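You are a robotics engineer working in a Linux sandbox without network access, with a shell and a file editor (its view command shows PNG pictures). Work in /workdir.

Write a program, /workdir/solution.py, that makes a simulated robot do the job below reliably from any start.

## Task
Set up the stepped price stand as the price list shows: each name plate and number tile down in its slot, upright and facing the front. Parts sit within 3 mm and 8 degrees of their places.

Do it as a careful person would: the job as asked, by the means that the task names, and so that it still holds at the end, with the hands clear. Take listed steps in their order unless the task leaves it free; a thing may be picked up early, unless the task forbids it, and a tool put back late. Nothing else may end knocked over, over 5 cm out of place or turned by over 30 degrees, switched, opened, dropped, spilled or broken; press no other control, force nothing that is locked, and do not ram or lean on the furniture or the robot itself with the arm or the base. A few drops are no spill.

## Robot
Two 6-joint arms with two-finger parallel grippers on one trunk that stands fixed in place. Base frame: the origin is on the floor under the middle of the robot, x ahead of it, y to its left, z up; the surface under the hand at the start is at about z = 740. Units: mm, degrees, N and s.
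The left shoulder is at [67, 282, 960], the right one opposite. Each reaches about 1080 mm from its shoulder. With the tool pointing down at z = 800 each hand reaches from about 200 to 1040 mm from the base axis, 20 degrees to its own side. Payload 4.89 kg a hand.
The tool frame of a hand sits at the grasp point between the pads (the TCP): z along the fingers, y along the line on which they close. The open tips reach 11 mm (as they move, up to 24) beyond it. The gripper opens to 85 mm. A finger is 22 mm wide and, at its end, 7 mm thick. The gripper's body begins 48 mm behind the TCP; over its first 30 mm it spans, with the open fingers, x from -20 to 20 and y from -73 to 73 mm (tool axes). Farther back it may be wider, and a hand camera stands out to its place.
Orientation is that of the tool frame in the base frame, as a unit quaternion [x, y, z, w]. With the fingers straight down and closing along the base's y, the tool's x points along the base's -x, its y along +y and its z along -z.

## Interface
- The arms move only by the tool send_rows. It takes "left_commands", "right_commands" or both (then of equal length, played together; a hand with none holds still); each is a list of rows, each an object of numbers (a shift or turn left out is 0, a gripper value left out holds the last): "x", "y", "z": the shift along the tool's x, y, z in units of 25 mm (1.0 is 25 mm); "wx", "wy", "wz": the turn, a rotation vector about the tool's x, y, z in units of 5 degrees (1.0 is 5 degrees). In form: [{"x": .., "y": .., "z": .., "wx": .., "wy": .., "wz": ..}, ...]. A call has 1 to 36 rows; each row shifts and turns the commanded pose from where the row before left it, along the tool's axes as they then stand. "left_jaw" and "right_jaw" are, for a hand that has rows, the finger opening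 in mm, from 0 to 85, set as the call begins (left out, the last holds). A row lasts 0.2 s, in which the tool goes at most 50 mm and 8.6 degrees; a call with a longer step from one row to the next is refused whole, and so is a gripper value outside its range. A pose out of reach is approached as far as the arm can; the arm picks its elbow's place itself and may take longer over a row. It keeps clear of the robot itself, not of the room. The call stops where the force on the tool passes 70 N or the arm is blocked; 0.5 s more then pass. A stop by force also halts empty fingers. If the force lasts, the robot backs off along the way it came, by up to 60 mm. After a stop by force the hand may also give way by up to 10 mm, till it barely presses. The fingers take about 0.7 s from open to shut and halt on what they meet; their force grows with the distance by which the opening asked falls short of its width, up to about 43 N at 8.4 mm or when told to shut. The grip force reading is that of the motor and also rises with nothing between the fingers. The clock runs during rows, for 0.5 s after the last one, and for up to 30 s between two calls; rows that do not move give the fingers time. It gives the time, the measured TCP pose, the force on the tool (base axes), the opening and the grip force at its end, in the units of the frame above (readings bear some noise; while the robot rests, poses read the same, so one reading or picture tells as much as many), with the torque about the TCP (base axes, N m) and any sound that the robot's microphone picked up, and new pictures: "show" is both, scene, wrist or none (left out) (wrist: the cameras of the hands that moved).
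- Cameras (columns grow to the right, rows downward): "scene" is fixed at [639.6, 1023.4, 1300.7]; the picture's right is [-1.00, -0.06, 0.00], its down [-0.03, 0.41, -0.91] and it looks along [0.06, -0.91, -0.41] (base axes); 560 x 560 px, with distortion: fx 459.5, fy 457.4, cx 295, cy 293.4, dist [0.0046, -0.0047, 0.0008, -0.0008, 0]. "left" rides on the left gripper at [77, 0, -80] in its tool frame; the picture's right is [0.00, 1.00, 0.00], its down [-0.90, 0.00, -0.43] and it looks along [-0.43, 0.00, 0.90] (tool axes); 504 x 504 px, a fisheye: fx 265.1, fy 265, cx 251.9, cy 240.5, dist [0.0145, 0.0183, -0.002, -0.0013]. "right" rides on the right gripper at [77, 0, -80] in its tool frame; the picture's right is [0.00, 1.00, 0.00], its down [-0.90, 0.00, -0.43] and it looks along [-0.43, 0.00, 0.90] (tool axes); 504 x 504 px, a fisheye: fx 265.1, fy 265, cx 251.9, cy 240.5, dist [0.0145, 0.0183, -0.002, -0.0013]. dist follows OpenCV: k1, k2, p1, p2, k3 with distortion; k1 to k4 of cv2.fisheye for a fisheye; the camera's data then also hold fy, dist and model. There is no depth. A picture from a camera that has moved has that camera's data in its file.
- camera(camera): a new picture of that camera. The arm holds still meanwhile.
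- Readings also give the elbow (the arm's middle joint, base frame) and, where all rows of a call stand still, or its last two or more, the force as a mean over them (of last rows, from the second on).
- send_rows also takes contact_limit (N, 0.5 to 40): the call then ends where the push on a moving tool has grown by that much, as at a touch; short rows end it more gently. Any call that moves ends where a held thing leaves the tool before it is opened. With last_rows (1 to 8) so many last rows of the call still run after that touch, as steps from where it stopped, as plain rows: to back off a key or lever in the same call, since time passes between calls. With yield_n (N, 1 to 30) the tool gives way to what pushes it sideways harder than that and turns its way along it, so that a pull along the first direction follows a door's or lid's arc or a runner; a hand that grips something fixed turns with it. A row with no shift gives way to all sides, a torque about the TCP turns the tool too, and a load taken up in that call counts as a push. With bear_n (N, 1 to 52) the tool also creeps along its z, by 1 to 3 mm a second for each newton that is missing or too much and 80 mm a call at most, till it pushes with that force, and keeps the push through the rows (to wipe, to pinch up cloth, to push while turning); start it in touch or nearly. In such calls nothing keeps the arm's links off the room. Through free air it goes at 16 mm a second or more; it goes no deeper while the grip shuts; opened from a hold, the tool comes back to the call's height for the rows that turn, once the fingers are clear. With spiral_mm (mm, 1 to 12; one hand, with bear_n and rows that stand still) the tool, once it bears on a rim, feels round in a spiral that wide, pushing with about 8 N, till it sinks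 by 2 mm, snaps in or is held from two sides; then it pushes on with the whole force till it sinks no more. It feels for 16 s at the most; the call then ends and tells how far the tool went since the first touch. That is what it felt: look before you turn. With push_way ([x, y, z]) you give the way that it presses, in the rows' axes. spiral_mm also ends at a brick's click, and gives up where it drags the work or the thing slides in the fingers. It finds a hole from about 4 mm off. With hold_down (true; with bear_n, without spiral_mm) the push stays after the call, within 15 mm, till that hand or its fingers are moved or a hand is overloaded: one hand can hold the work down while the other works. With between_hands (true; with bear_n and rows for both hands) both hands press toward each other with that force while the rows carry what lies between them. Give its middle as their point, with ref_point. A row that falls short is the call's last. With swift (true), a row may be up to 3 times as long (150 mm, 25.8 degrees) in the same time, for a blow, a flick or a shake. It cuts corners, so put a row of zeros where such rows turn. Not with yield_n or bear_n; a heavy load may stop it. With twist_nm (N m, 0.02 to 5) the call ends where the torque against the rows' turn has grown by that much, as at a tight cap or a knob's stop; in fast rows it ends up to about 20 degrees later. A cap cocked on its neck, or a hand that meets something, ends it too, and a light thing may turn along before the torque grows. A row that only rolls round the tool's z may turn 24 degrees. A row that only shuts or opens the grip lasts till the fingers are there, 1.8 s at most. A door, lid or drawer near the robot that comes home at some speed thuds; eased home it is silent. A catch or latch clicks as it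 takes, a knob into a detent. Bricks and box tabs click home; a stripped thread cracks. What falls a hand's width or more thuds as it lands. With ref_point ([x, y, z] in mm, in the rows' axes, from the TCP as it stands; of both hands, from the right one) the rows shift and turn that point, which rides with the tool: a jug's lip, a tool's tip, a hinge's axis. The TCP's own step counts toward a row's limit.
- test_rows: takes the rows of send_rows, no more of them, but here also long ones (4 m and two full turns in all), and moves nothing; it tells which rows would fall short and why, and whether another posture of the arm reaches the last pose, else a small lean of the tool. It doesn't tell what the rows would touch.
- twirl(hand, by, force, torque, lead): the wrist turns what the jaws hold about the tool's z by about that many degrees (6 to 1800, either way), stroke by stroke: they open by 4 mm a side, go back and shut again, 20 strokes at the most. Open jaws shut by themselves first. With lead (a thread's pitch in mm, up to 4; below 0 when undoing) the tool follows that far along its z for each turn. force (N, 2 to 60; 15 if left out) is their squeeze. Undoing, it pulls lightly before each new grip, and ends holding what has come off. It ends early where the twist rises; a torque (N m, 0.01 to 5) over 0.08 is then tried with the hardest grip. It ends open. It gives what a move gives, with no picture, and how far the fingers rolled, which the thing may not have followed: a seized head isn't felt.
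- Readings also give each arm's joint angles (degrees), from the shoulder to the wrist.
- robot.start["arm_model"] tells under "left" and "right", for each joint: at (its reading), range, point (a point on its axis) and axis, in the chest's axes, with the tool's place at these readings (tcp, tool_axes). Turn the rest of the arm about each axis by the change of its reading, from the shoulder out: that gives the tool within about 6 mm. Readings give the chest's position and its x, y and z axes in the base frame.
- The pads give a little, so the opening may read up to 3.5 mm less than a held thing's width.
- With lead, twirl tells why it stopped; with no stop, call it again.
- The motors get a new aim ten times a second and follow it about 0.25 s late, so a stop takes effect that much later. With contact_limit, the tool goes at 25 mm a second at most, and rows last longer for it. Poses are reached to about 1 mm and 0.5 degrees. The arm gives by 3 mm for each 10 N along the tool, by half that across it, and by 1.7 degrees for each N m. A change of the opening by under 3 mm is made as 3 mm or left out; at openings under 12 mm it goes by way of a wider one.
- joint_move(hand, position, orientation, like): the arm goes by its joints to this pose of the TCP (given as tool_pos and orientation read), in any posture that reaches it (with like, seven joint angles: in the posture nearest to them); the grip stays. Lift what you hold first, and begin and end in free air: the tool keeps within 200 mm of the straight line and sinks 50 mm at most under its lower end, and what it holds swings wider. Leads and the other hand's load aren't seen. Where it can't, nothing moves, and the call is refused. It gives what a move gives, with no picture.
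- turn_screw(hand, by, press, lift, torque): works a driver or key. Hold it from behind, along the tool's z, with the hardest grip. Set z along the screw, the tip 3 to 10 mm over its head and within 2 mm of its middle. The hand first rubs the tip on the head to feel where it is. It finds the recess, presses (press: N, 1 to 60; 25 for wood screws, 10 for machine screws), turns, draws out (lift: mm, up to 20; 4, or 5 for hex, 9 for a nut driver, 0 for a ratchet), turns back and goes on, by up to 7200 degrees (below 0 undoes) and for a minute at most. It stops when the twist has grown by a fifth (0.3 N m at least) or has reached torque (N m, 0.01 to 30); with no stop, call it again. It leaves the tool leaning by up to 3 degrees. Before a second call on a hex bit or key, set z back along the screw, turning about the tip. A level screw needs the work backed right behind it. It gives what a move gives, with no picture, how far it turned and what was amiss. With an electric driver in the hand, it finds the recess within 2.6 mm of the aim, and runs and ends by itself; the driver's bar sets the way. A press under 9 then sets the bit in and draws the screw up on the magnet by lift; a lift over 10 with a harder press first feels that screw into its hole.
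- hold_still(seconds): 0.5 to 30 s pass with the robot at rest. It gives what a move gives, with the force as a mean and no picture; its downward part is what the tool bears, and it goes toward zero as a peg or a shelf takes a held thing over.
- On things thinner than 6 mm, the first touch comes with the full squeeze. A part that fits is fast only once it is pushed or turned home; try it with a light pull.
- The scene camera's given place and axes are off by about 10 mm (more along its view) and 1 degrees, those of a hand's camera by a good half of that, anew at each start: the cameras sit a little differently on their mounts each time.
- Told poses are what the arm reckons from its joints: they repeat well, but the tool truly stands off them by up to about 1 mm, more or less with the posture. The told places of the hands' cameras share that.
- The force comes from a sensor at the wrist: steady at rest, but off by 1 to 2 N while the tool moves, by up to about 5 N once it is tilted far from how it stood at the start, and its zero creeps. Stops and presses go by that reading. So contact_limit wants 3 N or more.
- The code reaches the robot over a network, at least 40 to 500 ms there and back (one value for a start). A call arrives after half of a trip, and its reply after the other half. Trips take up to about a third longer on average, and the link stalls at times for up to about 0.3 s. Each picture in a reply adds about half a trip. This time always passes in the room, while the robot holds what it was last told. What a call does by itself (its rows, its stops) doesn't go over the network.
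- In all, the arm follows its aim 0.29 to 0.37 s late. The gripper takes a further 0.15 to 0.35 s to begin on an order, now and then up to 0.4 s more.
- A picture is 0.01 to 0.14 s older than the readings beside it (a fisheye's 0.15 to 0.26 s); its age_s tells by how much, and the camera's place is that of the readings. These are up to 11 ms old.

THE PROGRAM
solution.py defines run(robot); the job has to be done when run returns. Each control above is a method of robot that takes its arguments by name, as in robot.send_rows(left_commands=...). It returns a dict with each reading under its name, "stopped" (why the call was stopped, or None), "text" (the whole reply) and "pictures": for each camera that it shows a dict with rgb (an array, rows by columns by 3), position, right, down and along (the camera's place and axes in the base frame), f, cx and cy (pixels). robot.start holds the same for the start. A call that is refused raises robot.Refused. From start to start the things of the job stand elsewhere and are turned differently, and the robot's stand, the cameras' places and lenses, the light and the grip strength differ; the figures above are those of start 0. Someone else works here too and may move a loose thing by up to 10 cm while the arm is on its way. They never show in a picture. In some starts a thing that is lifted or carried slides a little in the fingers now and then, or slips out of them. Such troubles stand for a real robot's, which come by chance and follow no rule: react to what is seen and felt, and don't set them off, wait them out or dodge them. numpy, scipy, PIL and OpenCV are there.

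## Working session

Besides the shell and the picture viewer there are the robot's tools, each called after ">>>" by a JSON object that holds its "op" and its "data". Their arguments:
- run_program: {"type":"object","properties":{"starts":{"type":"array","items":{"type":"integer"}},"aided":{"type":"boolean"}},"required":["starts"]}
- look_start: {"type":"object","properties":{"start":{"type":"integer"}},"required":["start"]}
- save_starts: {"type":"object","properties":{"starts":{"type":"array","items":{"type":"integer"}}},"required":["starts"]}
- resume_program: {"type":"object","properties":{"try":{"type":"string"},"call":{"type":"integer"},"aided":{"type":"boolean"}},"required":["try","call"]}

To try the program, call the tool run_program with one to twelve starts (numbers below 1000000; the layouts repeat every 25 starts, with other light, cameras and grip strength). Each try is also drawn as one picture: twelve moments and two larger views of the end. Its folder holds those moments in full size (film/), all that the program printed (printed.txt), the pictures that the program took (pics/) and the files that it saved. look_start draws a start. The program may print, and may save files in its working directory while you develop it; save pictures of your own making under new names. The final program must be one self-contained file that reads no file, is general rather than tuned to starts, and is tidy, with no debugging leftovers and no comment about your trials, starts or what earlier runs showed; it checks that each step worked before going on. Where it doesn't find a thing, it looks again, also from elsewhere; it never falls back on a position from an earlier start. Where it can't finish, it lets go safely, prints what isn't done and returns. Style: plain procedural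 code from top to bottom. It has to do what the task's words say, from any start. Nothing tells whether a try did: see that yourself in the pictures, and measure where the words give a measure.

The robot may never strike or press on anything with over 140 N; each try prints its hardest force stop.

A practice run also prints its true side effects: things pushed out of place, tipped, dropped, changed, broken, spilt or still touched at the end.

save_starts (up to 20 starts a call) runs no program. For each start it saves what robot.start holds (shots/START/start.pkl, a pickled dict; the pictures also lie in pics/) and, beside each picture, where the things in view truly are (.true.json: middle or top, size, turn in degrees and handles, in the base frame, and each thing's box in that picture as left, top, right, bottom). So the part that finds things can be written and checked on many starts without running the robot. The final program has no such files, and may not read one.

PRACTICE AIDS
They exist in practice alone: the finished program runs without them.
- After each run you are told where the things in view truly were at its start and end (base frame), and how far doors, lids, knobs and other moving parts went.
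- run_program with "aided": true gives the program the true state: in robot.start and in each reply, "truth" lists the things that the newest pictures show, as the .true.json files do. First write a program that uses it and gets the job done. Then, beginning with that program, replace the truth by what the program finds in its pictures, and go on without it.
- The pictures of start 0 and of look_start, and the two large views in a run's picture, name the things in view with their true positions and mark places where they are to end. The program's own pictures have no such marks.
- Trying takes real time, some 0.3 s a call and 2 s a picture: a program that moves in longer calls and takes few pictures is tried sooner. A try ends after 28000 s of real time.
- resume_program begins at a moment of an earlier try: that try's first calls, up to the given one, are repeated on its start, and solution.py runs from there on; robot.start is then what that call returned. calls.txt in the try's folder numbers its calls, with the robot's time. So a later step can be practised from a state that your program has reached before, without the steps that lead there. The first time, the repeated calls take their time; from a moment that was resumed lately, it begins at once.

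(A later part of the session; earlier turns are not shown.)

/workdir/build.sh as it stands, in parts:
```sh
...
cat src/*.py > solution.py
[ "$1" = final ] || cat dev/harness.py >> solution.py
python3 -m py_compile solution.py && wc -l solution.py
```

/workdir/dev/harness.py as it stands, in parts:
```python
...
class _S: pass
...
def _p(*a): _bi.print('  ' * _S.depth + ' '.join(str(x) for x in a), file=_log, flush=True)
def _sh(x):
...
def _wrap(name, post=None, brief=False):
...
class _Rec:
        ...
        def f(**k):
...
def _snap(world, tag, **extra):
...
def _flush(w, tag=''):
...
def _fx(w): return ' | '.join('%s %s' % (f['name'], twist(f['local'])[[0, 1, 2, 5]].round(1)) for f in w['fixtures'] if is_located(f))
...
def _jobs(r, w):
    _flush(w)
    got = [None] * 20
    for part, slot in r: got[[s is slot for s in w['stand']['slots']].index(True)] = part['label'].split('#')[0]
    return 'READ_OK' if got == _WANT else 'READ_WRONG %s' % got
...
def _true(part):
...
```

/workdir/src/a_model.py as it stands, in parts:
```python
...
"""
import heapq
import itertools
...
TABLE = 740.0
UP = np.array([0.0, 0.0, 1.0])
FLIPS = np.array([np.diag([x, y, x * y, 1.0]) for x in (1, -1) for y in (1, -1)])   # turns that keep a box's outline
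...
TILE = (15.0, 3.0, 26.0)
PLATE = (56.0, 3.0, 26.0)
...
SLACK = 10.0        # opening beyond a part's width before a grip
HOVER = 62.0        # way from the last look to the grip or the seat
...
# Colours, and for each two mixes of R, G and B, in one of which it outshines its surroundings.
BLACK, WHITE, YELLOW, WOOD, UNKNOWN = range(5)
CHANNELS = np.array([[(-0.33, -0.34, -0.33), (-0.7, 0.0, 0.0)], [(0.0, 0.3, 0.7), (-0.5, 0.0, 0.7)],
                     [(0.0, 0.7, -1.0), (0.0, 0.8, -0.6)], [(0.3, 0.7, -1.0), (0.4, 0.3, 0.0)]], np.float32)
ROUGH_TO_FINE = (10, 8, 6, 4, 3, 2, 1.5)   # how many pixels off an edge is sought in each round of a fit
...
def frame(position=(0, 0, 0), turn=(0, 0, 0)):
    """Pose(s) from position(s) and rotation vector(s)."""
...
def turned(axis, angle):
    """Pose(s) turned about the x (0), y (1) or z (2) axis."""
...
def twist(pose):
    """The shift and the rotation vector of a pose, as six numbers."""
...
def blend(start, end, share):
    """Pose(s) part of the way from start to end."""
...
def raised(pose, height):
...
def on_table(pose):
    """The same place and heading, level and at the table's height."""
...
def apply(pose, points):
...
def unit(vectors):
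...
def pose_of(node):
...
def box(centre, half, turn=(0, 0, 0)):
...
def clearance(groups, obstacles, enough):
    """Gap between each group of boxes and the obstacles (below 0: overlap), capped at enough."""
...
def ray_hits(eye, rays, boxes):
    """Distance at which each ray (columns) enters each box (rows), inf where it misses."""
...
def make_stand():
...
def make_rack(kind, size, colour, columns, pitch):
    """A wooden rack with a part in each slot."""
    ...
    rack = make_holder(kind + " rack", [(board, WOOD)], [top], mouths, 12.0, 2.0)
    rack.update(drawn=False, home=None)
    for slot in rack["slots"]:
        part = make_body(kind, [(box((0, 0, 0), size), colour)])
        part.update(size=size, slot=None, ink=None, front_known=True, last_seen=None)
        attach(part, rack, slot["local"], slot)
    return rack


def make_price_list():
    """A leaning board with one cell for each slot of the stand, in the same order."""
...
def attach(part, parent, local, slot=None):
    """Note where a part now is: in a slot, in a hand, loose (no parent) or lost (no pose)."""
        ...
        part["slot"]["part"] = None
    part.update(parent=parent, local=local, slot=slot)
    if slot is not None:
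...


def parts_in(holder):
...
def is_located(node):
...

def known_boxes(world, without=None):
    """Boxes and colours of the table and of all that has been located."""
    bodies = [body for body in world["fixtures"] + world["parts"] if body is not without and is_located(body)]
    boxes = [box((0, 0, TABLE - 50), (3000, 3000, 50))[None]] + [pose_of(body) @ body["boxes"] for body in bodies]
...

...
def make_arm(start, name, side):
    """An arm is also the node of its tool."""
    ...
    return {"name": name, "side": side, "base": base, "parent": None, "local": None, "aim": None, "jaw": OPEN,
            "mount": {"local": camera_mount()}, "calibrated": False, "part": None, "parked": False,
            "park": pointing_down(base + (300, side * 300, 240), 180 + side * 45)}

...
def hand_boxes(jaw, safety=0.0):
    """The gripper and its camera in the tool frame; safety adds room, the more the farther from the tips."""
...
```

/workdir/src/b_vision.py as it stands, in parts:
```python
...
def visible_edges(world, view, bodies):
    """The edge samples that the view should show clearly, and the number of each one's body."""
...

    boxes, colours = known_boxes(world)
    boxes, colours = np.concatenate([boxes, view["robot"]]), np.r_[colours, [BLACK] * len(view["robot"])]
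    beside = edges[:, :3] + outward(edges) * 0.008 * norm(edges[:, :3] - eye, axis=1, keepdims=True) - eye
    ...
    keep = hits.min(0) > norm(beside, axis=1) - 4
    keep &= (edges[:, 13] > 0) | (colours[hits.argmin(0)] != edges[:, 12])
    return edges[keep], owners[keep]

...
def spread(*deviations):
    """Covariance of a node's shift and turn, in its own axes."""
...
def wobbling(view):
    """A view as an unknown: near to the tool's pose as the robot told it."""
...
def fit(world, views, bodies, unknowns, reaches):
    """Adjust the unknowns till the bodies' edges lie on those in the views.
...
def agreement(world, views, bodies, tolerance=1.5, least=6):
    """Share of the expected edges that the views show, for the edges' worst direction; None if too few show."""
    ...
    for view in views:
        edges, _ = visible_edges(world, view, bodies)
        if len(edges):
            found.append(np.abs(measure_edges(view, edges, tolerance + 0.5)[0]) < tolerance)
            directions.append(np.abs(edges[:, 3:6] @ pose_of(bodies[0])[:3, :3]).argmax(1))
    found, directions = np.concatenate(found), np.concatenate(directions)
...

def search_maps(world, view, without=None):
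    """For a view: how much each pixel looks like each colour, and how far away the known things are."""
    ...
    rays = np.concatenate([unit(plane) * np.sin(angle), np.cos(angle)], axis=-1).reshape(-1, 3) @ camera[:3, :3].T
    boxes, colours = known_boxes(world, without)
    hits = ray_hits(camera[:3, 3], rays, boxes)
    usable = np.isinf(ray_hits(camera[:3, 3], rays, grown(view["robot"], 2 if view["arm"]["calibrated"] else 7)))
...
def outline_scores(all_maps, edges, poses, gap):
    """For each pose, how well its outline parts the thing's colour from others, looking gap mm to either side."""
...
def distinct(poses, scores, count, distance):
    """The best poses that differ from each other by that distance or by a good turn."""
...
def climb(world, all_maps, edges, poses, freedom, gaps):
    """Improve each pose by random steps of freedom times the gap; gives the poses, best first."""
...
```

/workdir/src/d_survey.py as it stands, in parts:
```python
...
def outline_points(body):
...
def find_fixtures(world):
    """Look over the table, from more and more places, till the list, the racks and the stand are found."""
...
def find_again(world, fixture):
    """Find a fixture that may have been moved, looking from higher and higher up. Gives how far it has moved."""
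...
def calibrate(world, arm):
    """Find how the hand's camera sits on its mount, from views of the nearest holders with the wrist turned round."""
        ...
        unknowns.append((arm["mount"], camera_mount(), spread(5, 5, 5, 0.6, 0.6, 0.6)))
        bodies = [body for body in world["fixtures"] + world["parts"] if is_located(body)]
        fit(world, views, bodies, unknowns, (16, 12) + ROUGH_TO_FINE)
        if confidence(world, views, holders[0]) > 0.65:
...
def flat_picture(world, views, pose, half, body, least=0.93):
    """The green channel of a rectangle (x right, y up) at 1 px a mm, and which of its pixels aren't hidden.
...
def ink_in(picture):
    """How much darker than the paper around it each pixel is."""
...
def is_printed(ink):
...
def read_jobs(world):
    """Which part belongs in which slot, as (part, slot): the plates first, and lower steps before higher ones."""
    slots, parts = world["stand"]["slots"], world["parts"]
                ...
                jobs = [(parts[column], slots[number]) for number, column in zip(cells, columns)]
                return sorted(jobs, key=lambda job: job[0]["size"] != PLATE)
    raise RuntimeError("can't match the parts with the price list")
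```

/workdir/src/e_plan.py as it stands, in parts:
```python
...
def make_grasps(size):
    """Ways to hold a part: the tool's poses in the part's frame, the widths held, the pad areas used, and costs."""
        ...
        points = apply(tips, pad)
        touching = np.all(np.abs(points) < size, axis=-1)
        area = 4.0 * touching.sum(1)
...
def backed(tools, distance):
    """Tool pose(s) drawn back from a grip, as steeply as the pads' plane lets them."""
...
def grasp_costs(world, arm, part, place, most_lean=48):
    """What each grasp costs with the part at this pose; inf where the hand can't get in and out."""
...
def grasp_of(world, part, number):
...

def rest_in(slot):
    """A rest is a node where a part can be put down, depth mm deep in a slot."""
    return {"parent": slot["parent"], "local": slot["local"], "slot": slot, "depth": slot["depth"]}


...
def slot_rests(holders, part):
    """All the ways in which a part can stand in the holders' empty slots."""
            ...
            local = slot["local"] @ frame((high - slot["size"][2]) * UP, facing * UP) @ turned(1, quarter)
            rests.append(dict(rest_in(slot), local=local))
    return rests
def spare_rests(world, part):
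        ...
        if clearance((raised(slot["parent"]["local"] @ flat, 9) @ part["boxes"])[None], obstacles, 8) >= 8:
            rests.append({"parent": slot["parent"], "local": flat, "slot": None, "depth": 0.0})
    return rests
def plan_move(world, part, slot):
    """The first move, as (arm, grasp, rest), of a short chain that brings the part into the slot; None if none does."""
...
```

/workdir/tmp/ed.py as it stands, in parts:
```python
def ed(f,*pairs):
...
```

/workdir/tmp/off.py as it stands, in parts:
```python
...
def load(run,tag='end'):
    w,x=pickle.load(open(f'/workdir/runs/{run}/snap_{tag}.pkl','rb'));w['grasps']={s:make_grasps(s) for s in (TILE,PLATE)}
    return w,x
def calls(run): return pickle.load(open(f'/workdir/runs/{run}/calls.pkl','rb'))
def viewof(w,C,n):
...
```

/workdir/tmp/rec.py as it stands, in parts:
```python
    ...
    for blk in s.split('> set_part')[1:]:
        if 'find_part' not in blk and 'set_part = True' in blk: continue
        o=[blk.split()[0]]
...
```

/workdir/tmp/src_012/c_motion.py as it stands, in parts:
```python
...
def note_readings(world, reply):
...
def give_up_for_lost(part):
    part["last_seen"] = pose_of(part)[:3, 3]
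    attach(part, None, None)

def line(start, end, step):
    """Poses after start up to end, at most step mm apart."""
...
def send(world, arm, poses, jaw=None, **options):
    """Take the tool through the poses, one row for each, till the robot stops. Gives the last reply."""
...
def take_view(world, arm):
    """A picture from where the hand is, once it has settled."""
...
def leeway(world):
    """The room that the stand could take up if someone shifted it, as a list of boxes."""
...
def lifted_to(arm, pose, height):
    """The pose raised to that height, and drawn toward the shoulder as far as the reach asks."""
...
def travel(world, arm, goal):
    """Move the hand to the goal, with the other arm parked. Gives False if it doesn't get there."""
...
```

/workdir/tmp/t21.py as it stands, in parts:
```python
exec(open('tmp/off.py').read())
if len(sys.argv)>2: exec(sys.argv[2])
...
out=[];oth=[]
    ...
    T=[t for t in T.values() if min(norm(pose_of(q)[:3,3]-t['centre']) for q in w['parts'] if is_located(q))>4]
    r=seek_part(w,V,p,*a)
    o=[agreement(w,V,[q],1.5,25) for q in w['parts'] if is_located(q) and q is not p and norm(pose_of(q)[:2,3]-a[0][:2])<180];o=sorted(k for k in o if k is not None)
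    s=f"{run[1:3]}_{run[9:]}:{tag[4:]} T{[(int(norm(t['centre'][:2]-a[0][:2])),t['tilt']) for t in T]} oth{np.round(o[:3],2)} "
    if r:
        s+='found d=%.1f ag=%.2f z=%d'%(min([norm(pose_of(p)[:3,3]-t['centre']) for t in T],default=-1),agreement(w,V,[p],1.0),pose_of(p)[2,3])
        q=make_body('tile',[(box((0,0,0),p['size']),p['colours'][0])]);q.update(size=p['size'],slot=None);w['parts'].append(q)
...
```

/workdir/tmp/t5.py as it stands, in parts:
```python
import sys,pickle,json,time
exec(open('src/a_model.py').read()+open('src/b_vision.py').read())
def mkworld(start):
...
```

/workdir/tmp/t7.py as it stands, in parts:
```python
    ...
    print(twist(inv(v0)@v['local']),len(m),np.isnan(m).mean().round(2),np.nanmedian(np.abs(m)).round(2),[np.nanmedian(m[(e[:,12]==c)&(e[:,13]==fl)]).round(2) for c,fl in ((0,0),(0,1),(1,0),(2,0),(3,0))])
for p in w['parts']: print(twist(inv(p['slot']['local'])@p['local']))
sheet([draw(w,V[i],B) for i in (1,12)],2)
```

View /workdir/tmp/a.png

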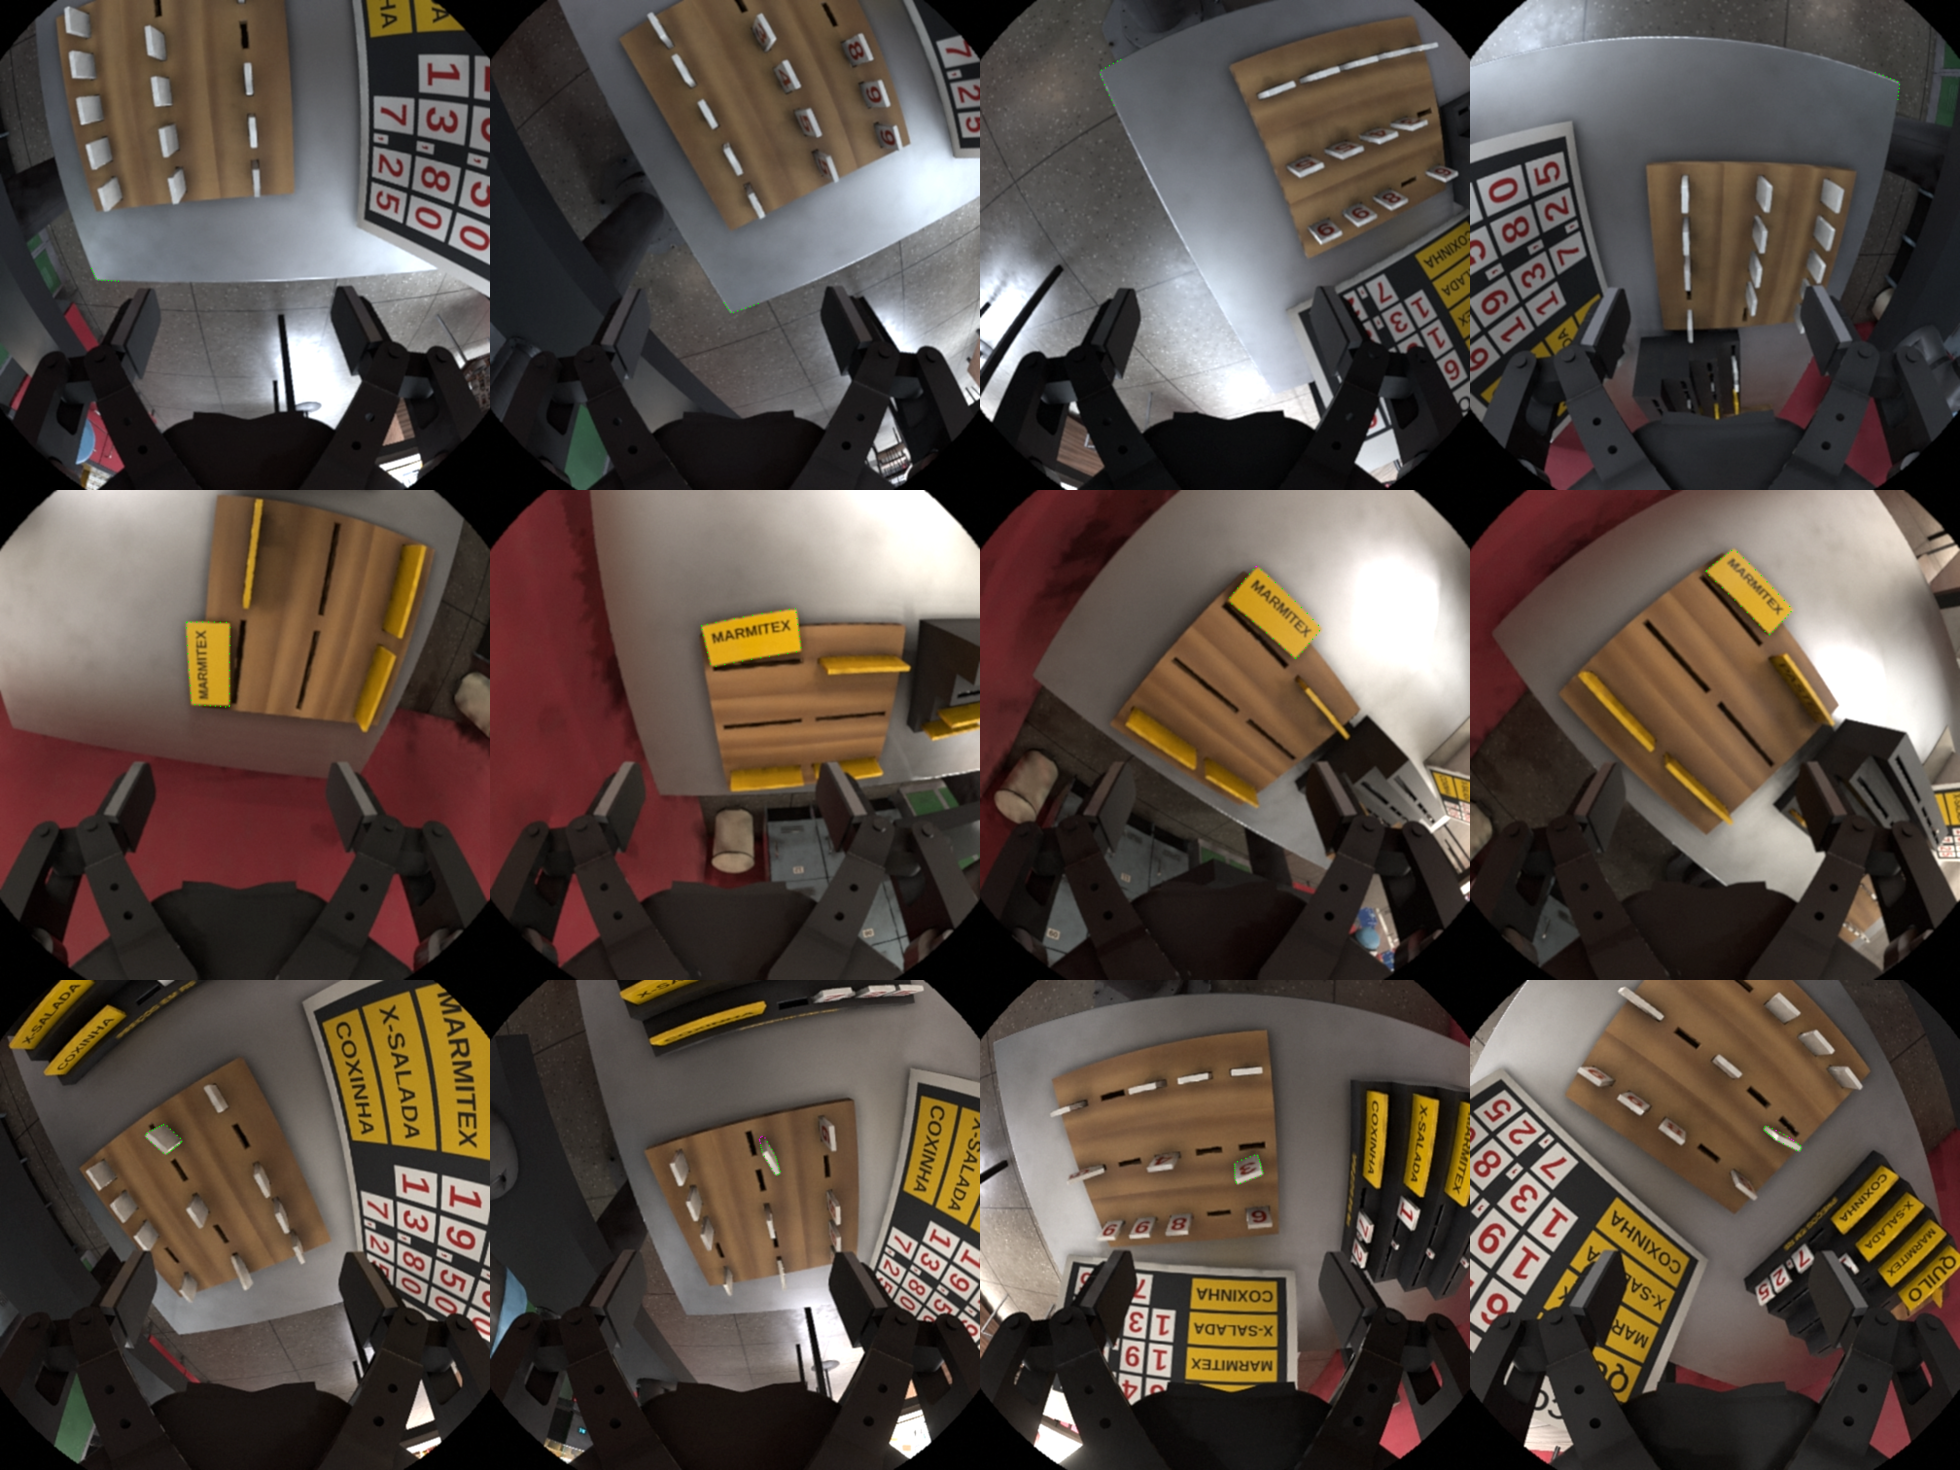

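```bash
cd /workdir && cat > src/e_lost.py <<'E'
# ---------------------------------------------------------------- checking parts, and finding lost ones

def rested(world, part, poses):
    """The poses raised or lowered till the part lies on what is under it."""
    points = apply(poses, part["edges"][::2, :3])
    footprint = 0.9 * points[..., :2] + 0.1 * poses[:, None, :2, 3]
    corner = footprint.min((0, 1))
    cells = np.rint((footprint - corner) / 3).astype(int)
    x, y = 3 * np.indices(cells.max((0, 1)) + 1)
    sky = 1e5
    rays = np.stack([x, y, 0 * x - sky], axis=-1).reshape(-1, 3) / sky
    drops = ray_hits(np.r_[corner, TABLE + sky], rays, known_boxes(world, part)[0]).min(0).reshape(x.shape)
    ground = TABLE + sky - drops[cells[..., 0], cells[..., 1]]
    return frame(np.outer((ground - points[..., 2]).max(1), UP)) @ poses


def settle(world, part):
    """Note a loose part as standing in the slot, or lying flat on the surface, that its pose nearly fits."""
    pose = pose_of(part)
    for rest, flip in itertools.product(slot_rests(world["holders"], part), FLIPS):
        miss = twist(inv(pose_of(rest) @ flip) @ pose)
        if norm(miss[:3]) < 3.5 and abs(height_over(part, rest)) < 2 and norm(miss[3:]) < 8:
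            attach(part, rest["parent"], rest["local"] @ flip, rest["slot"])
            return
    tilt = np.degrees(np.cross(pose[:3, 1], UP)) * np.sign(pose[2, 1])
    flat = rested(world, part, frame(pose[:3, 3], [tilt]) @ frame(-pose[:3, 3]) @ pose)[0]
    if norm(outline_points(part) - apply(flat, part["edges"][:, :3]), axis=1).max() < 4:
        pose = flat
    attach(part, None, pose)
    for holder in world["holders"]:
        if clearance((pose @ part["boxes"])[None], holder["local"] @ holder["boxes"], 3) < 3:
            attach(part, holder, inv(holder["local"]) @ pose)


def part_in_place(world, views, part):
    """Refit a resting part, within the play of its slot, and tell whether it is there."""
    doubt = spread(1, 1, 1, 1, 1, 1)
    if part["slot"] is not None:
        axes = block_diag(*[(inv(part["noted"]) @ part["slot"]["local"])[:3, :3]] * 2)
        leaning = np.array([0, -0.5, 0, 1.5, 0, 0])
        doubt = axes @ (spread(1.0, 0.3, 0.1, 0.3, 0.1, 0.2) + np.outer(leaning, leaning)) @ axes.T
    fit(world, views, [part], [(part, part["noted"], doubt)], (9, 6, 4, 3, 2))
    share = agreement(world, views, [part], 2.0)
    strayed = norm(twist(inv(part["noted"]) @ part["local"])[:3]) > 5
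    if part["slot"] is None:
        settle(world, part)
    return not strayed and (share is None or share > 0.4)


def print_shown(world, views, part, flip, ink):
    """Near 1 if the views show this print on the flipped part's front, near -1 if they show none, 0 if it's hidden."""
    face = pose_of(part) @ flip @ frame((0, -3, 0), (90, 0, 0))
    picture, shown = flat_picture(world, views, face, part["size"][::2], part, 0.1)
    if picture is None or not is_printed(ink):
        return 0.0
    known = cv2.GaussianBlur(np.pad(ink, ((0, len(picture) - len(ink)), (0, 0))), (0, 0), 2)
    seen = cv2.GaussianBlur(ink_in(picture) * shown, (0, 0), 2)
    seen *= known.max() / max(seen.max(), 0.4 * known.max())
    return np.sum(shown * (known ** 2 - (seen - known) ** 2 * 2 * (known > 0.1 * known.max()))) / np.sum(known ** 2)


def identify(world, views, part):
    """Tell by the print which way round a part is, and trade places if it is really another of the unsure parts."""
    pose = pose_of(part)
    toppled = unit((pose[:3, 3] - part["last_seen"]) * (1, 1, 0) + 10 * UP)
    choices = []
    for other, flip in itertools.product(world["parts"], FLIPS):
        if other is part or (other["size"] == part["size"] and not other["sure"]):
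            trust = 0.6 * (other["sure"] and np.trace(flip) == 4) + 0.05 * toppled @ (pose @ flip)[:3, 2]
            choices.append((print_shown(world, views, part, flip, other["ink"]) + trust, other, flip))
    score, other, flip = max(choices, key=lambda choice: choice[0])
    here, there = (part["parent"], part["noted"] @ flip, part["slot"]), (other["parent"], other["noted"], other["slot"])
    attach(other, None, None)
    attach(part, *there)
    attach(other, *here)
    other["sure"] = score > 0.45


def look_around(world, place, holder, offset, bearings):
    """Views of a place, from the offset (in the holder's axes) turned by each bearing that a hand gets to."""
    points = place + np.array([(x, y, 0) for x in (-0.3, 0.3) for y in (-0.3, 0.3)]) * offset[2]
    views = []
    for side in on_table(holder["local"]) @ turned(2, bearings):
        with contextlib.suppress(RuntimeError):
            views.append(look_at(world, points, side[:3, :3] @ offset))
            holders_in_place(world, views[-1])
    if views:
        fit(world, views, located_bodies(world), [wobbling(view) for view in views], (5, 3, 2, 1.5))
    return views


def check_parts(world, views, place, radius):
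    """Give up for lost the parts near a place that the views don't bear out. Gives the other ones there."""
    near = [part for part in world["parts"] if is_located(part) and norm(pose_of(part)[:2, 3] - place[:2]) < radius]
    for part in near:
        if not part_in_place(world, views, part):
            give_up_for_lost(part)
    return [part for part in near if is_located(part)]


def guess_part(world, views, part, centre, radius):
    """Likely poses, best first, of a part that lies, leans or stands within radius of centre."""
    random, count = world["random"], 50000
    all_maps = [search_maps(world, view) for view in views]
    best = np.reshape([pose_of(rest) for rest in slot_rests(world["holders"], part)], (-1, 4, 4))
    best = best[norm(best[:, :2, 3] - centre[:2], axis=1) < radius]
    places = centre + random.uniform(-radius, radius, (count, 3))
    for kept in (300, 100, 100):
        tilts = np.clip(random.uniform(-30, 170, count), 0, 90)
        turns = turned(2, random.uniform(0, 360, count)) @ turned(0, tilts) @ turned(1, 90 * (np.arange(count) % 2))
        poses = np.concatenate([best, rested(world, part, frame(places) @ turns)])
        best = distinct(poses, outline_scores(all_maps, part["edges"][::2], poses, 3), kept, 8)
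        places = best[(random.random(count) ** 2 * len(best)).astype(int), :3, 3] + random.normal(0, 10, (count, 3))
    freedom = (0.6, 0.6, 0.6, 2, 2, 2)
    best = climb(world, all_maps, part["edges"], best, freedom, (3, 3, 3, 2.5, 2.5))[:24]
    return climb(world, all_maps, part["edges"], best, freedom, (2.5, 2.5, 2, 2, 2, 1.5, 1.5, 1.5))


def seek_part(world, views, part, centre, radius):
    """Fit a part afresh to views that show it within radius of centre. Gives False if it isn't there."""
    attach(part, None, None)
    boxes, results = known_boxes(world)[0], [(0.5, None)]
    for pose in guess_part(world, views, part, centre, radius)[:10]:
        part["local"] = pose
        fit(world, views, [part], [(part, pose, spread(3, 3, 3, 8, 8, 8))], (4, 3, 3, 2, 2, 1.5))
        if clearance(box(part["local"][:3, 3], (0.1, 0.1, 0.1))[None, None], boxes, 1) > 0:
            shown = sum(len(visible_edges(world, view, [part])[0]) for view in views) / len(part["edges"])
            share = np.mean([agreement(world, views, [part], tolerance) or 0.0 for tolerance in (1.0, 2.0)])
            results.append((share * shown / (shown + 0.2), part["local"]))
    part["local"] = max(results, key=lambda result: result[0])[1]
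    if is_located(part):
        settle(world, part)
    return is_located(part)


def find_part(world, part):
    """Look for a lost part, and for any that it knocked, where it was last seen and then round the holders."""
    stand, sides = world["stand"], np.arange(0, 360, 90)
    places = [part["last_seen"]] * 2 + [holder["local"][:3, 3] for holder in world["holders"]]
    for number, place in enumerate(np.array(places) * (1, 1, 0) + (TABLE + 30) * UP):
        views = look_around(world, place, stand, (0, -120, 290), sides + 45 * number)
        check_parts(world, views, place, 180)
        for size in (TILE, PLATE):
            while lost := next((each for each in world["parts"] if each["size"] == size and not is_located(each)), None):
                if not seek_part(world, views, lost, place, 180):
                    break
                spot = pose_of(lost)[:3, 3]
                close = views + look_around(world, spot, stand, (0, -130, 170), sides + 45 * (number + 1))
                if not seek_part(world, close, lost, spot, 30):
                    break
                identify(world, close, lost)
        if is_located(part):
            return True
    return False


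def inspect(world, holder, centre, radius, bearings):
    """Check from a slant the places and the print of the parts within radius of a point on a holder."""
    views = look_around(world, apply(holder["local"], centre)[0], holder, (0, -125, 140), bearings)
    for part in check_parts(world, views, apply(holder["local"], centre)[0], radius):
        if is_located(part):
            identify(world, views, part)


E
mv src/e_lost.py src/e_z_lost.py
cat > src/f_handle.py <<'E'
# ---------------------------------------------------------------- handling

def approach(world, arm, goal, holder):
    """Go to a pose over the holder, with a look before sinking near the stand. Gives the view from there, or None."""
    stops = [goal]
    if goal[2, 3] < TABLE + 210 and clearance((goal @ hand_boxes(arm["jaw"]))[None], leeway(world), 20) < 20:
        stops.insert(0, lifted_to(arm, goal, TABLE + 230))
    for stop in stops:
        if not travel(world, arm, stop):
            return None
        view = take_view(world, arm)
        if not holders_in_place(world, view, holder):
            return None
    for each in world["holders"]:
        each["just_found"] = False
    return view


def measure_in_hand(world, view, part):
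    """Find how far the held part has slid and turned between the pads."""
    gripped = part["noted"]
    axes = block_diag(gripped[:3, :3], gripped[:3, :3])
    down = unit(-part["parent"]["local"][2, :3] * (1, 0, 1))
    results = [(0.4, gripped)]
    for slide in np.arange(0, 31, 3.0):
        expected = part["local"] = frame(slide * down) @ gripped
        doubt = spread(0.5 + slide / 15, 0.3, 0.5 + slide / 15, 0.3, 0.5 + slide / 6, 0.3)
        doubt[:3, :3] += 9 * np.outer(down, down)
        fit(world, [view], [part], [(part, expected, axes.T @ doubt @ axes)], (5, 3, 2, 1.5))
        results.append(((agreement(world, [view], [part], 1.0) or 0.0) - slide / 300, part["local"]))
    part["local"] = max(results, key=lambda result: result[0])[1]


def let_go(world, arm):
    """Open the fingers from a grip and draw them back."""
    arm["part"] = None
    send(world, arm, [arm["aim"]], jaw=arm["grasp"]["width"] + SLACK)
    send(world, arm, line(arm["aim"], backed(arm["aim"], HOVER), 16))


def grip(world, arm, part, grasp):
    """Look at the part from just above it, go down and shut the fingers on it. Gives True if they hold it."""
    if not arm["calibrated"]:
        calibrate(world, arm)
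    arm["grasp"] = grasp
    send(world, arm, [arm["aim"]], jaw=grasp["width"] + SLACK)
    view = approach(world, arm, backed(pose_of(part) @ grasp["pose"], HOVER), part["parent"])
    if view is None:
        return False
    if part_in_place(world, [view], part):
        tool = pose_of(part) @ grasp["pose"]
        near = backed(tool, HOVER - 12)
        send(world, arm, np.concatenate([line(arm["aim"], near, 5), line(near, tool, 5)]), contact_limit=10)
        if norm(arm["local"][:3, 3] - tool[:3, 3]) < 4:
            send(world, arm, [arm["aim"]], jaw=0)
            if abs(arm["jaw"] - grasp["width"]) < 3.6:
                # The pads square and centre the part, but along them it stays where it stood.
                held = inv(grasp["pose"])
                held[[0, 2], 3] = (inv(arm["local"]) @ pose_of(part))[[0, 2], 3]
                arm.update(part=part, origin=make_rest(part["parent"], part["noted"], part["slot"]))
                attach(part, arm, held)
                return True
        let_go(world, arm)
    give_up_for_lost(part)
    return False


def put_down(world, arm, rest):
    """Carry the held part to the rest, feel it home and let go. Gives False if it is still held or got lost."""
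    part = arm["part"]
    for _ in range(6):
        if arm["part"] is None:
            break
        view = approach(world, arm, raised(pose_of(rest) @ inv(part["local"]), HOVER), rest["parent"])
        if view is None or arm["part"] is None:
            continue
        measure_in_hand(world, view, part)
        tool, unslid = pose_of(rest) @ inv([part["local"], part["noted"]])
        above = raised(tool, max(height_over(part, rest) - 8, rest["depth"] + 10))
        below = raised(tool, min(unslid[2, 3] - tool[2, 3], 0) - 2)
        send(world, arm, np.concatenate([line(arm["aim"], above, 4), line(above, below, 4)]), contact_limit=12)
        if arm["part"] is not None and rest["depth"] and 4 < height_over(part, rest) < rest["depth"] + 8:
            send(world, arm, [arm["aim"]] * 3, bear_n=8, spiral_mm=4, push_way=(-arm["aim"][2, :3]).tolist())
        if arm["part"] is not None and height_over(part, rest) < 3 + rest["depth"] / 3:
            attach(part, rest["parent"], rest["local"], rest["slot"])
            let_go(world, arm)
            return True
    return False


def free_hand(world, arm):
    """Put a part that is still held back where it came from, or else down on what is under it."""
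    with contextlib.suppress(RuntimeError):
        put_down(world, arm, arm["origin"])
    if arm["part"] is not None:
        way = outline_points(arm["part"])[:, 2].min() - TABLE
        send(world, arm, line(arm["aim"], raised(arm["aim"], -way), 4), contact_limit=6)
    if arm["part"] is not None:
        give_up_for_lost(arm["part"])
        let_go(world, arm)


def can_slide(world, rack, goal):
    """Whether a rack can slide to the goal without coming close to the other things."""
    others = [fixture["local"] @ fixture["boxes"] for fixture in world["fixtures"] if fixture is not rack]
    way = np.concatenate([[rack["local"]], line(rack["local"], goal, 10)])
    gaps = clearance(way[:, None] @ rack["boxes"], np.concatenate(others), 12)
    return gaps.min() > gaps[0] - 1


def slide_rack(world, rack, goal):
    """Take a rack by one of the parts in it and slide it to the goal. Gives False if no hand can."""
    start, choices = rack["local"], []
    way = unit(goal[:3, 3] - start[:3, 3])
    for arm, part in itertools.product(world["arms"], parts_in(rack)):
        grasps = world["grasps"][part["size"]]
        lever = np.cross(apply(pose_of(part), grasps["pose"][:, :3, 3]) - start[:3, 3], way)[:, 2]
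        total = np.where(grasps["area"] > 400, 0.4 * np.abs(lever) + 20 * arm["parked"], np.inf)
        for pose in (goal, start):
            rack["local"] = pose
            total = total + grasp_costs(world, arm, part, pose_of(part))
        choices.append((total.min(), arm, part, grasp_of(world, part, total.argmin())))
    cost, arm, part, grasp = min(choices, key=lambda choice: choice[0], default=(np.inf, None, None, None))
    if np.isfinite(cost) and grip(world, arm, part, grasp):
        end, origin = on_table(goal) @ inv(on_table(rack["local"])) @ arm["aim"], arm["origin"]
        send(world, arm, line(arm["aim"], end, 5), contact_limit=30)
        rack["local"] = on_table(arm["local"] @ inv(grasp["pose"]) @ inv(origin["local"]))
        attach(part, rack, origin["local"], origin["slot"])
        let_go(world, arm)
        find_again(world, rack)
    return np.isfinite(cost)


def draw_near(world, part):
    """Slide the rack of a part that is out of reach toward the robot, no farther than need be."""
    rack, start = part["parent"], part["parent"]["local"]
    if rack["home"] is None:
        rack["home"] = on_table(start)
    choices = []
    for aside, forward in itertools.product((-20, 0, 20, 40), (20, 40, 60, 80, 100)):
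        goal = rack["home"] @ frame((-aside * np.sign(start[:3, 0] @ start[:3, 3]), -forward, 0))
        if can_slide(world, rack, goal) and norm(goal[:2, 3] - start[:2, 3]) > 15:
            rack["local"] = goal
            cost = min(grasp_costs(world, arm, part, pose_of(part)).min() for arm in world["arms"])
            choices.append((cost + 0.25 * np.hypot(aside, forward), goal))
            rack["local"] = start
    cost, goal = min(choices, key=lambda choice: choice[0], default=(np.inf, None))
    return np.isfinite(cost) and slide_rack(world, rack, goal)


def put_racks_back(world):
    """Return each rack that was drawn near, as far as a hand reaches."""
    for rack, share in itertools.product(world["racks"], (1.0, 1.0, 0.9, 0.8, 0.65)):
        if rack["home"] is not None and norm(rack["local"][:2, 3] - rack["home"][:2, 3]) > 15:
            goal = blend(on_table(rack["local"]), rack["home"], share)
            if can_slide(world, rack, goal):
                slide_rack(world, rack, goal)


def is_set(part, slot):
    return part["slot"] is slot and np.allclose(part["noted"], slot["local"], atol=0.01)


def set_part(world, part, slot):
    """Bring a part into its slot from wherever it is, unless no way there is found."""
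    for _ in range(20):
        if (not is_located(part) and not find_part(world, part)) or is_set(part, slot):
            return
        if slot["part"] is not None and slot["part"] is not part:
            return
        move = plan_move(world, part, slot)
        if move is None:
            if any(part["parent"] is rack for rack in world["racks"]) and draw_near(world, part):
                continue
            return
        arm, grasp, rest = move
        if grip(world, arm, part, grasp):
            send(world, arm, line(arm["aim"], raised(arm["aim"], HOVER), 12))
            if put_down(world, arm, rest):
                inspect(world, rest["parent"], rest["local"][:3, 3], 5, [0] if part["sure"] else [0, 180])
            free_hand(world, arm)


E
cat > src/g_run.py <<'E'
# ---------------------------------------------------------------- the job

def make_world(robot):
    sheet, stand = make_price_list(), make_stand()
    racks = [make_rack("tile", TILE, WHITE, 5, 53.0), make_rack("plate", PLATE, YELLOW, 2, 135.0)]
    world = {"robot": robot, "list": sheet, "stand": stand, "racks": racks, "holders": racks + [stand],
             "fixtures": [sheet] + racks + [stand], "parts": parts_in(racks[0]) + parts_in(racks[1]),
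             "arms": [make_arm(robot.start, "left", 1), make_arm(robot.start, "right", -1)],
             "grasps": {size: make_grasps(size) for size in (TILE, PLATE)}, "random": np.random.default_rng(0)}
    note_readings(world, robot.start)
    for arm in world["arms"]:
        arm["aim"] = arm["local"]
    return world


def attempt(step, world, *arguments):
    """Do a step and give its result; if it can't go on, say why and give None."""
    try:
        return step(world, *arguments)
    except (RuntimeError, world["robot"].Refused) as trouble:
        print("Trouble:", trouble)
        return None


def survey(world):
    """Find the things and read them. Gives the jobs."""
    find_fixtures(world)
    calibrate(world, next(arm for arm in world["arms"] if not arm["parked"]))
    return read_jobs(world)


def inspect_stand(world):
    """Check all that stands in the stand once more, a quarter at a time."""
    for slots in np.reshape(world["stand"]["slots"], (2, -1)):
        for size, radius in ((PLATE, 40), (TILE, 75)):
            centre = np.mean([slot["local"][:3, 3] for slot in slots if slot["size"] == size], axis=0)
            inspect(world, world["stand"], centre, radius, [0])


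def report(world, jobs):
    undone = [] if jobs else ["no part is set"]
    for part, slot in jobs:
        if not (is_set(part, slot) and part["sure"]):
            number = [each is slot for each in slot["parent"]["slots"]].index(True) + 1
            undone.append(f"the {part['name']} for slot {number} of the {slot['parent']['name']}, from its front left")
    for rack in world["racks"]:
        if rack["home"] is not None and norm(rack["local"][:2, 3] - rack["home"][:2, 3]) > 40:
            undone.append(f"the {rack['name']} isn't back in its place")
    print("Not done: " + "; ".join(undone) if undone else "The stand shows the price list.")


def run(robot):
    world = make_world(robot)
    jobs = attempt(survey, world) or []
    for _ in range(4):
        if all(is_set(part, slot) for part, slot in jobs):
            break
        for size in (PLATE, TILE):
            for part, slot in jobs:
                if part["size"] == size:
                    attempt(set_part, world, part, slot)
                    for arm in world["arms"]:
                        attempt(free_hand, world, arm)
            attempt(put_racks_back, world)
        attempt(inspect_stand, world)
    for arm in world["arms"]:
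        attempt(park, world, arm)
    report(world, jobs)
E
python3 - <<'E'
exec(open('/workdir/tmp/ed.py').read())
ed('src/a_model.py','import heapq','import contextlib\nimport heapq',
'front_known=True, last_seen=None','sure=True, last_seen=np.zeros(3)',
'part.update(parent=parent, local=local, slot=slot)','part.update(parent=parent, local=local, noted=local, slot=slot)',
'rack.update(drawn=False, home=None)','rack["home"] = None',
'''def known_boxes(world, without=None):''','''def located_bodies(world):
    return [body for body in world["fixtures"] + world["parts"] if is_located(body)]


def known_boxes(world, without=None):''',
'''[body for body in world["fixtures"] + world["parts"] if body is not without and is_located(body)]''','''[body for body in located_bodies(world) if body is not without]''',
'''"calibrated": False, "part": None, "parked": False,
            "park"''','''"calibrated": False, "part": None, "grasp": None, "origin": None,
            "parked": False, "park"''',
'''BLACK, WHITE, YELLOW, WOOD, UNKNOWN = range(5)''','''BLACK, WHITE, YELLOW, WOOD, WHITE_ON_WOOD, UNKNOWN = range(6)''',
'''(0.4, 0.3, 0.0)]], np.float32)''','''(0.4, 0.3, 0.0)],
                     [(-0.2, 0.2, 0.8), (-0.9, 0.0, 0.6)]], np.float32)''')
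ed('src/b_vision.py','''    keep &= (edges[:, 13] > 0) | (colours[hits.argmin(0)] != edges[:, 12])
''','''    behind = colours[hits.argmin(0)]
    keep &= (edges[:, 13] > 0) | (behind != edges[:, 12])
    edges[(edges[:, 12] == WHITE) & (behind == WOOD), 12] = WHITE_ON_WOOD
''','''        edges, _ = visible_edges(world, view, bodies)
        if len(edges):
''','''        edges, _ = visible_edges(world, view, bodies)
        edges = edges[(edges[:, 12] != BLACK) | (edges[:, 2] > TABLE + 3)]   # a black foot merges with its shadow
        if len(edges):
''','def search_maps(world, view, without=None):','def search_maps(world, view):','''    boxes, colours = known_boxes(world, without)
    hits = ray_hits(camera''','''    boxes, colours = known_boxes(world)
    hits = ray_hits(camera''')
ed('src/c_motion.py','''    part["last_seen"] = pose_of(part)[:3, 3]
''','''    part.update(last_seen=pose_of(part)[:3, 3], sure=False)
''')
ed('src/d_survey.py','''        bodies = [body for body in world["fixtures"] + world["parts"] if is_located(body)]
        fit(world, views, bodies, unknowns''','''        fit(world, views, located_bodies(world), unknowns''',
'''as (part, slot): the plates first, and lower steps before higher ones."""''','''as (part, slot), lower steps first. A spare part belongs where it is."""''',
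'''                return sorted(jobs, key=lambda job: job[0]["size"] != PLATE)''','''                return jobs + [(part, part["slot"]) for column, part in enumerate(parts) if column not in columns]''',
'attempt','round_number')
ed('src/e_plan.py','''def rest_in(slot):
    """A rest is a node where a part can be put down, depth mm deep in a slot."""
    return {"parent": slot["parent"], "local": slot["local"], "slot": slot, "depth": slot["depth"]}
''','''def make_rest(parent, local, slot=None):
    """A rest is a node where a part can be put down, on a surface or depth mm deep in a slot."""
    return {"parent": parent, "local": local, "slot": slot, "depth": 0.0 if slot is None else slot["depth"]}


def height_over(part, rest):
    return pose_of(part)[2, 3] - pose_of(rest)[2, 3]
''','dict(rest_in(slot), local=local)','make_rest(slot["parent"], local, slot)',
'''{"parent": slot["parent"], "local": flat, "slot": None, "depth": 0.0}''','make_rest(slot["parent"], flat)',
'rest_in(slot)','make_rest(slot["parent"], slot["local"], slot)',
'np.abs(points) < size,','np.abs(points) + 0.01 < size,')
ed('dev/harness.py',"for part, slot in r: got","for part, slot in r[:19]: got")
E
cat > dev/more.py <<'E'
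_wrap('set_part', lambda r, w, p, s: _flush(w) + 'SET=%s ' % is_set(p, s) + _true(p))
_wrap('plan_move', None, True)
_wrap('grip', lambda r, w, a, p, g: _flush(w, 'grip') + 'jaw %.1f lean %.0f' % (a['jaw'], np.degrees(np.arccos(min(1, -a['local'][2, 2])))), True)
_wrap('put_down', None, True)
_wrap('part_in_place', lambda r, w, v, p: _flush(w, 'part') + '%s %s %s' % (_sh(agreement(w, v, [p], 2.0)), twist(inv(p['noted']) @ p['local'])[:4].round(1), _true(p)), True)
_mih = measure_in_hand
def measure_in_hand(world, view, part):
    a = part['noted']; _mih(world, view, part)
    _p('INHAND', _sh(view), _sh(agreement(world, [view], [part], 1.0) or 0.0), twist(inv(a) @ part['local']).round(1), _true(part)); _flush(world, 'hand')
    _S.hands.append((view['n'], view['arm']['name'], view['arm']['mount']['local'], a, part['label'], [f['local'] for f in world['fixtures']], [pose_of(p) if is_located(p) else None for p in world['parts']]))
    _pk.dump(_S.hands, open('hands.pkl', 'wb'))
_S.hands = []
_wrap('find_part', lambda r, w, p: _flush(w, 'find') + _true(p))
_wrap('slide_rack', lambda r, w, *a: _fx(w))
_wrap('draw_near')
_wrap('nudge')
_wrap('inspect_stand')
_sp = seek_part
def seek_part(world, views, part, *a):
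    _snap(world, 'lost%d' % len(_S.calls), views=views, part=part, args=a, truth=sum([_S.calls[v['n']][2].get('truth') or [] for v in views], []))
    r = _sp(world, views, part, *a)
    _p('SEEK', len(_S.calls), r, *([_sh(pose_of(part)), _sh(agreement(world, views, [part], 1.5)), 'slot' if part['slot'] else '', _sh(part['parent']), _true(part)] if r else []))
    return r
_id = identify
def identify(world, views, part):
    s = [print_shown(world, views, part, f, part['ink']) for f in FLIPS]; was = part['sure']; P = pose_of(part)
    _id(world, views, part)
    _p('FRONT' if not (was and part['sure'] and s[0] > .5) else 'PRINT', part['sure'], _sh(s), part['label'], '' if is_located(part) and norm(pose_of(part)[:3, 3] - P[:3, 3]) < 6 else 'SWAP')
def print(*a): _p('FINAL', *a); _bi.print(*a)
if _os.path.exists('/workdir/dev/inject.py'): exec(open('/workdir/dev/inject.py').read())
_hip = holders_in_place
def holders_in_place(world, view, nearest=None):
    r = _hip(world, view, nearest)
    _p('HOLD', _sh(view), r, *['[%s] %s %s  = %s' % (int(view['local'][2, 3]), h['name'], '2.00' if h is nearest else 'far', _sh(agreement(world, [view], [h] + parts_in(h), *((2.0, 10) if h is nearest else (4.0, 120))))) for h in world['holders']])
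    return r
E
sed -i "s/'set_part = True' in blk/'SET=True' in blk and 'FRONT' not in blk/; s/o.append(l.split()\[1\]+'='+re.search(r'= (\\\\w+)',l)\[1\])/o.append(l.split()[1]+'='+(re.search(r'SET=(\\\\w+)',l) or re.search(r'= (\\\\w+)',l))[1])/" tmp/rec.py
sed -i "s/'set_part = True'/'SET=True'/" tmp/sm.py
python3 - <<'E'
exec(open('/workdir/tmp/ed.py').read())
ed('tmp/off.py',"    return w,x\n","    for p in w['parts']:\n        p.setdefault('noted',p['local']);p.setdefault('sure',True)\n    w['list']['colours'][:]=UNKNOWN\n    return w,x\n")
ed('tmp/t21.py',"    r=seek_part(w,V,p,*a)\n","    fit(w,V,located_bodies(w),[wobbling(v) for v in V],(5,3,2,1.5));r=seek_part(w,V,p,*a)\n",
"    o=[agreement(w,V,[q],1.5,25) for q","    o=[(part_in_place(w,V,q),agreement(w,V,[q],2.0))[1] for q",
"agreement(w,V,[p],1.0),pose_of(p)[2,3])","agreement(w,V,[p],1.5),pose_of(p)[2,3]);s+=' '+str(np.array([print_shown(w,V,p,f,p['ink']) for f in FLIPS]))+' wrong %.2f'%max(print_shown(w,V,p,f,q['ink']) for f in FLIPS for q in w['parts'] if q['size']==p['size'] and q['label'].split('#')[0]!=p['label'].split('#')[0])")
E
time python3 tmp/t21.py '012_*,013_*'
```

```text
12_3:350 T[(24, 90)] oth[1. 1.] found d=0.8 ag=0.97 z=761 [ 0.   -0.65  0.    0.99] wrong 0.47
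12_3:368 T[(303, 90)] oth[0.74 0.82 0.95] NOT FOUND
12_51:147 T[] oth[0.82 0.96 0.97] found d=-1.0 ag=0.82 z=771 [-0.73  0.57 -0.99 -0.2 ] wrong 0.46
13_0:120 T[] oth[0.56 0.64 0.7 ] found d=-1.0 ag=0.98 z=773 [-0.99 -0.66 -0.92  0.91] wrong 0.56
13_0:209 T[(22, 90)] oth[0.7  0.87 0.9 ] found d=0.3 ag=0.95 z=761 [ 0.    0.99  0.   -0.48] wrong 0.72
13_0:247 T[(26, 90)] oth[0.92 0.92 0.95] found d=1.8 ag=0.94 z=762 [ 0.   -0.49  0.    0.98] wrong 0.70
13_0:349 T[(9, 90)] oth[0.89 0.94 0.96] found d=1.6 ag=0.94 z=762 [ 0.   -0.9   0.   -0.99] wrong 0.00
13_0:533 T[(54, 90)] oth[1.] found d=0.8 ag=1.00 z=761 [ 0. -1.  0. -1.] wrong 0.00
13_0:587 T[(3, 90)] oth[0.9  0.94 1.  ] found d=1.3 ag=0.98 z=762 [ 0.   -0.99  0.   -0.99] wrong 0.00
13_0:696 T[(2, 6)] oth[] found d=2.2 ag=0.20 z=772 [-0.06 -0.68  0.   -0.99] wrong 0.14
13_1:112 T[(41, 90)] oth[0.98 0.98] found d=1.9 ag=0.71 z=760 [ 0.   -1.51  0.    0.85] wrong 0.36
13_1:120 T[(41, 90)] oth[0.96 1.  ] found d=1.7 ag=0.91 z=760 [ 0.   -1.39  0.    0.82] wrong 0.35
13_3:101 T[(48, 0)] oth[0.97 1.  ] found d=2.3 ag=0.89 z=783 [ 0.92  0.   -1.03  0.  ] wrong 0.60
13_3:280 T[(30, 90)] oth[0.76 0.9  0.9 ] found d=1.1 ag=1.00 z=761 [ 0.   -0.55  0.    0.95] wrong 0.78
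13_3:336 T[(11, 90)] oth[0.84 0.92 0.97] found d=0.6 ag=0.98 z=760 [ 0.    0.97  0.   -0.55] wrong 0.79
13_3:378 T[(8, 90)] oth[0.78 0.87 0.92] found d=0.8 ag=1.00 z=760 [ 0.    0.94  0.   -0.54] wrong 0.79
13_4:145 T[(74, 90), (61, 60)] oth[0.49 0.83 0.94] found d=2.3 ag=0.71 z=763 [ 0.   -0.99  0.   -0.96] wrong 0.00
13_4:161 T[(74, 90)] oth[0.25 0.82 0.95] found d=0.5 ag=0.90 z=761 [ 0.   -0.99  0.   -0.99] wrong 0.00
13_4:199 T[(0, 90)] oth[0.94 0.95 0.97] found d=2.3 ag=0.87 z=763 [ 0.   -0.98  0.   -0.98] wrong 0.00
13_4:308 T[(2, 0)] oth[0.91 0.92 0.98] found d=0.4 ag=0.91 z=784 [ 0.93 -0.79 -0.22 -0.97] wrong 0.67
13_4:316 T[(2, 0)] oth[0.87 0.92 0.93] found d=0.3 ag=0.84 z=784 [ 0.9  -0.77 -0.3  -0.98] wrong 0.60
13_4:386 T[(9, 64), (90, 61)] oth[0.12 0.98 1.  ] found d=0.8 ag=0.98 z=770 [-0.9  -0.27 -0.96  0.82] wrong 0.33
13_4:452 T[(1, 0)] oth[0.82 0.83 0.95] found d=0.3 ag=0.95 z=784 [ 0.95 -0.84 -0.47 -0.99] wrong 0.77
real	3m43.782s
user	3m40.281s
sys	0m6.619s
```

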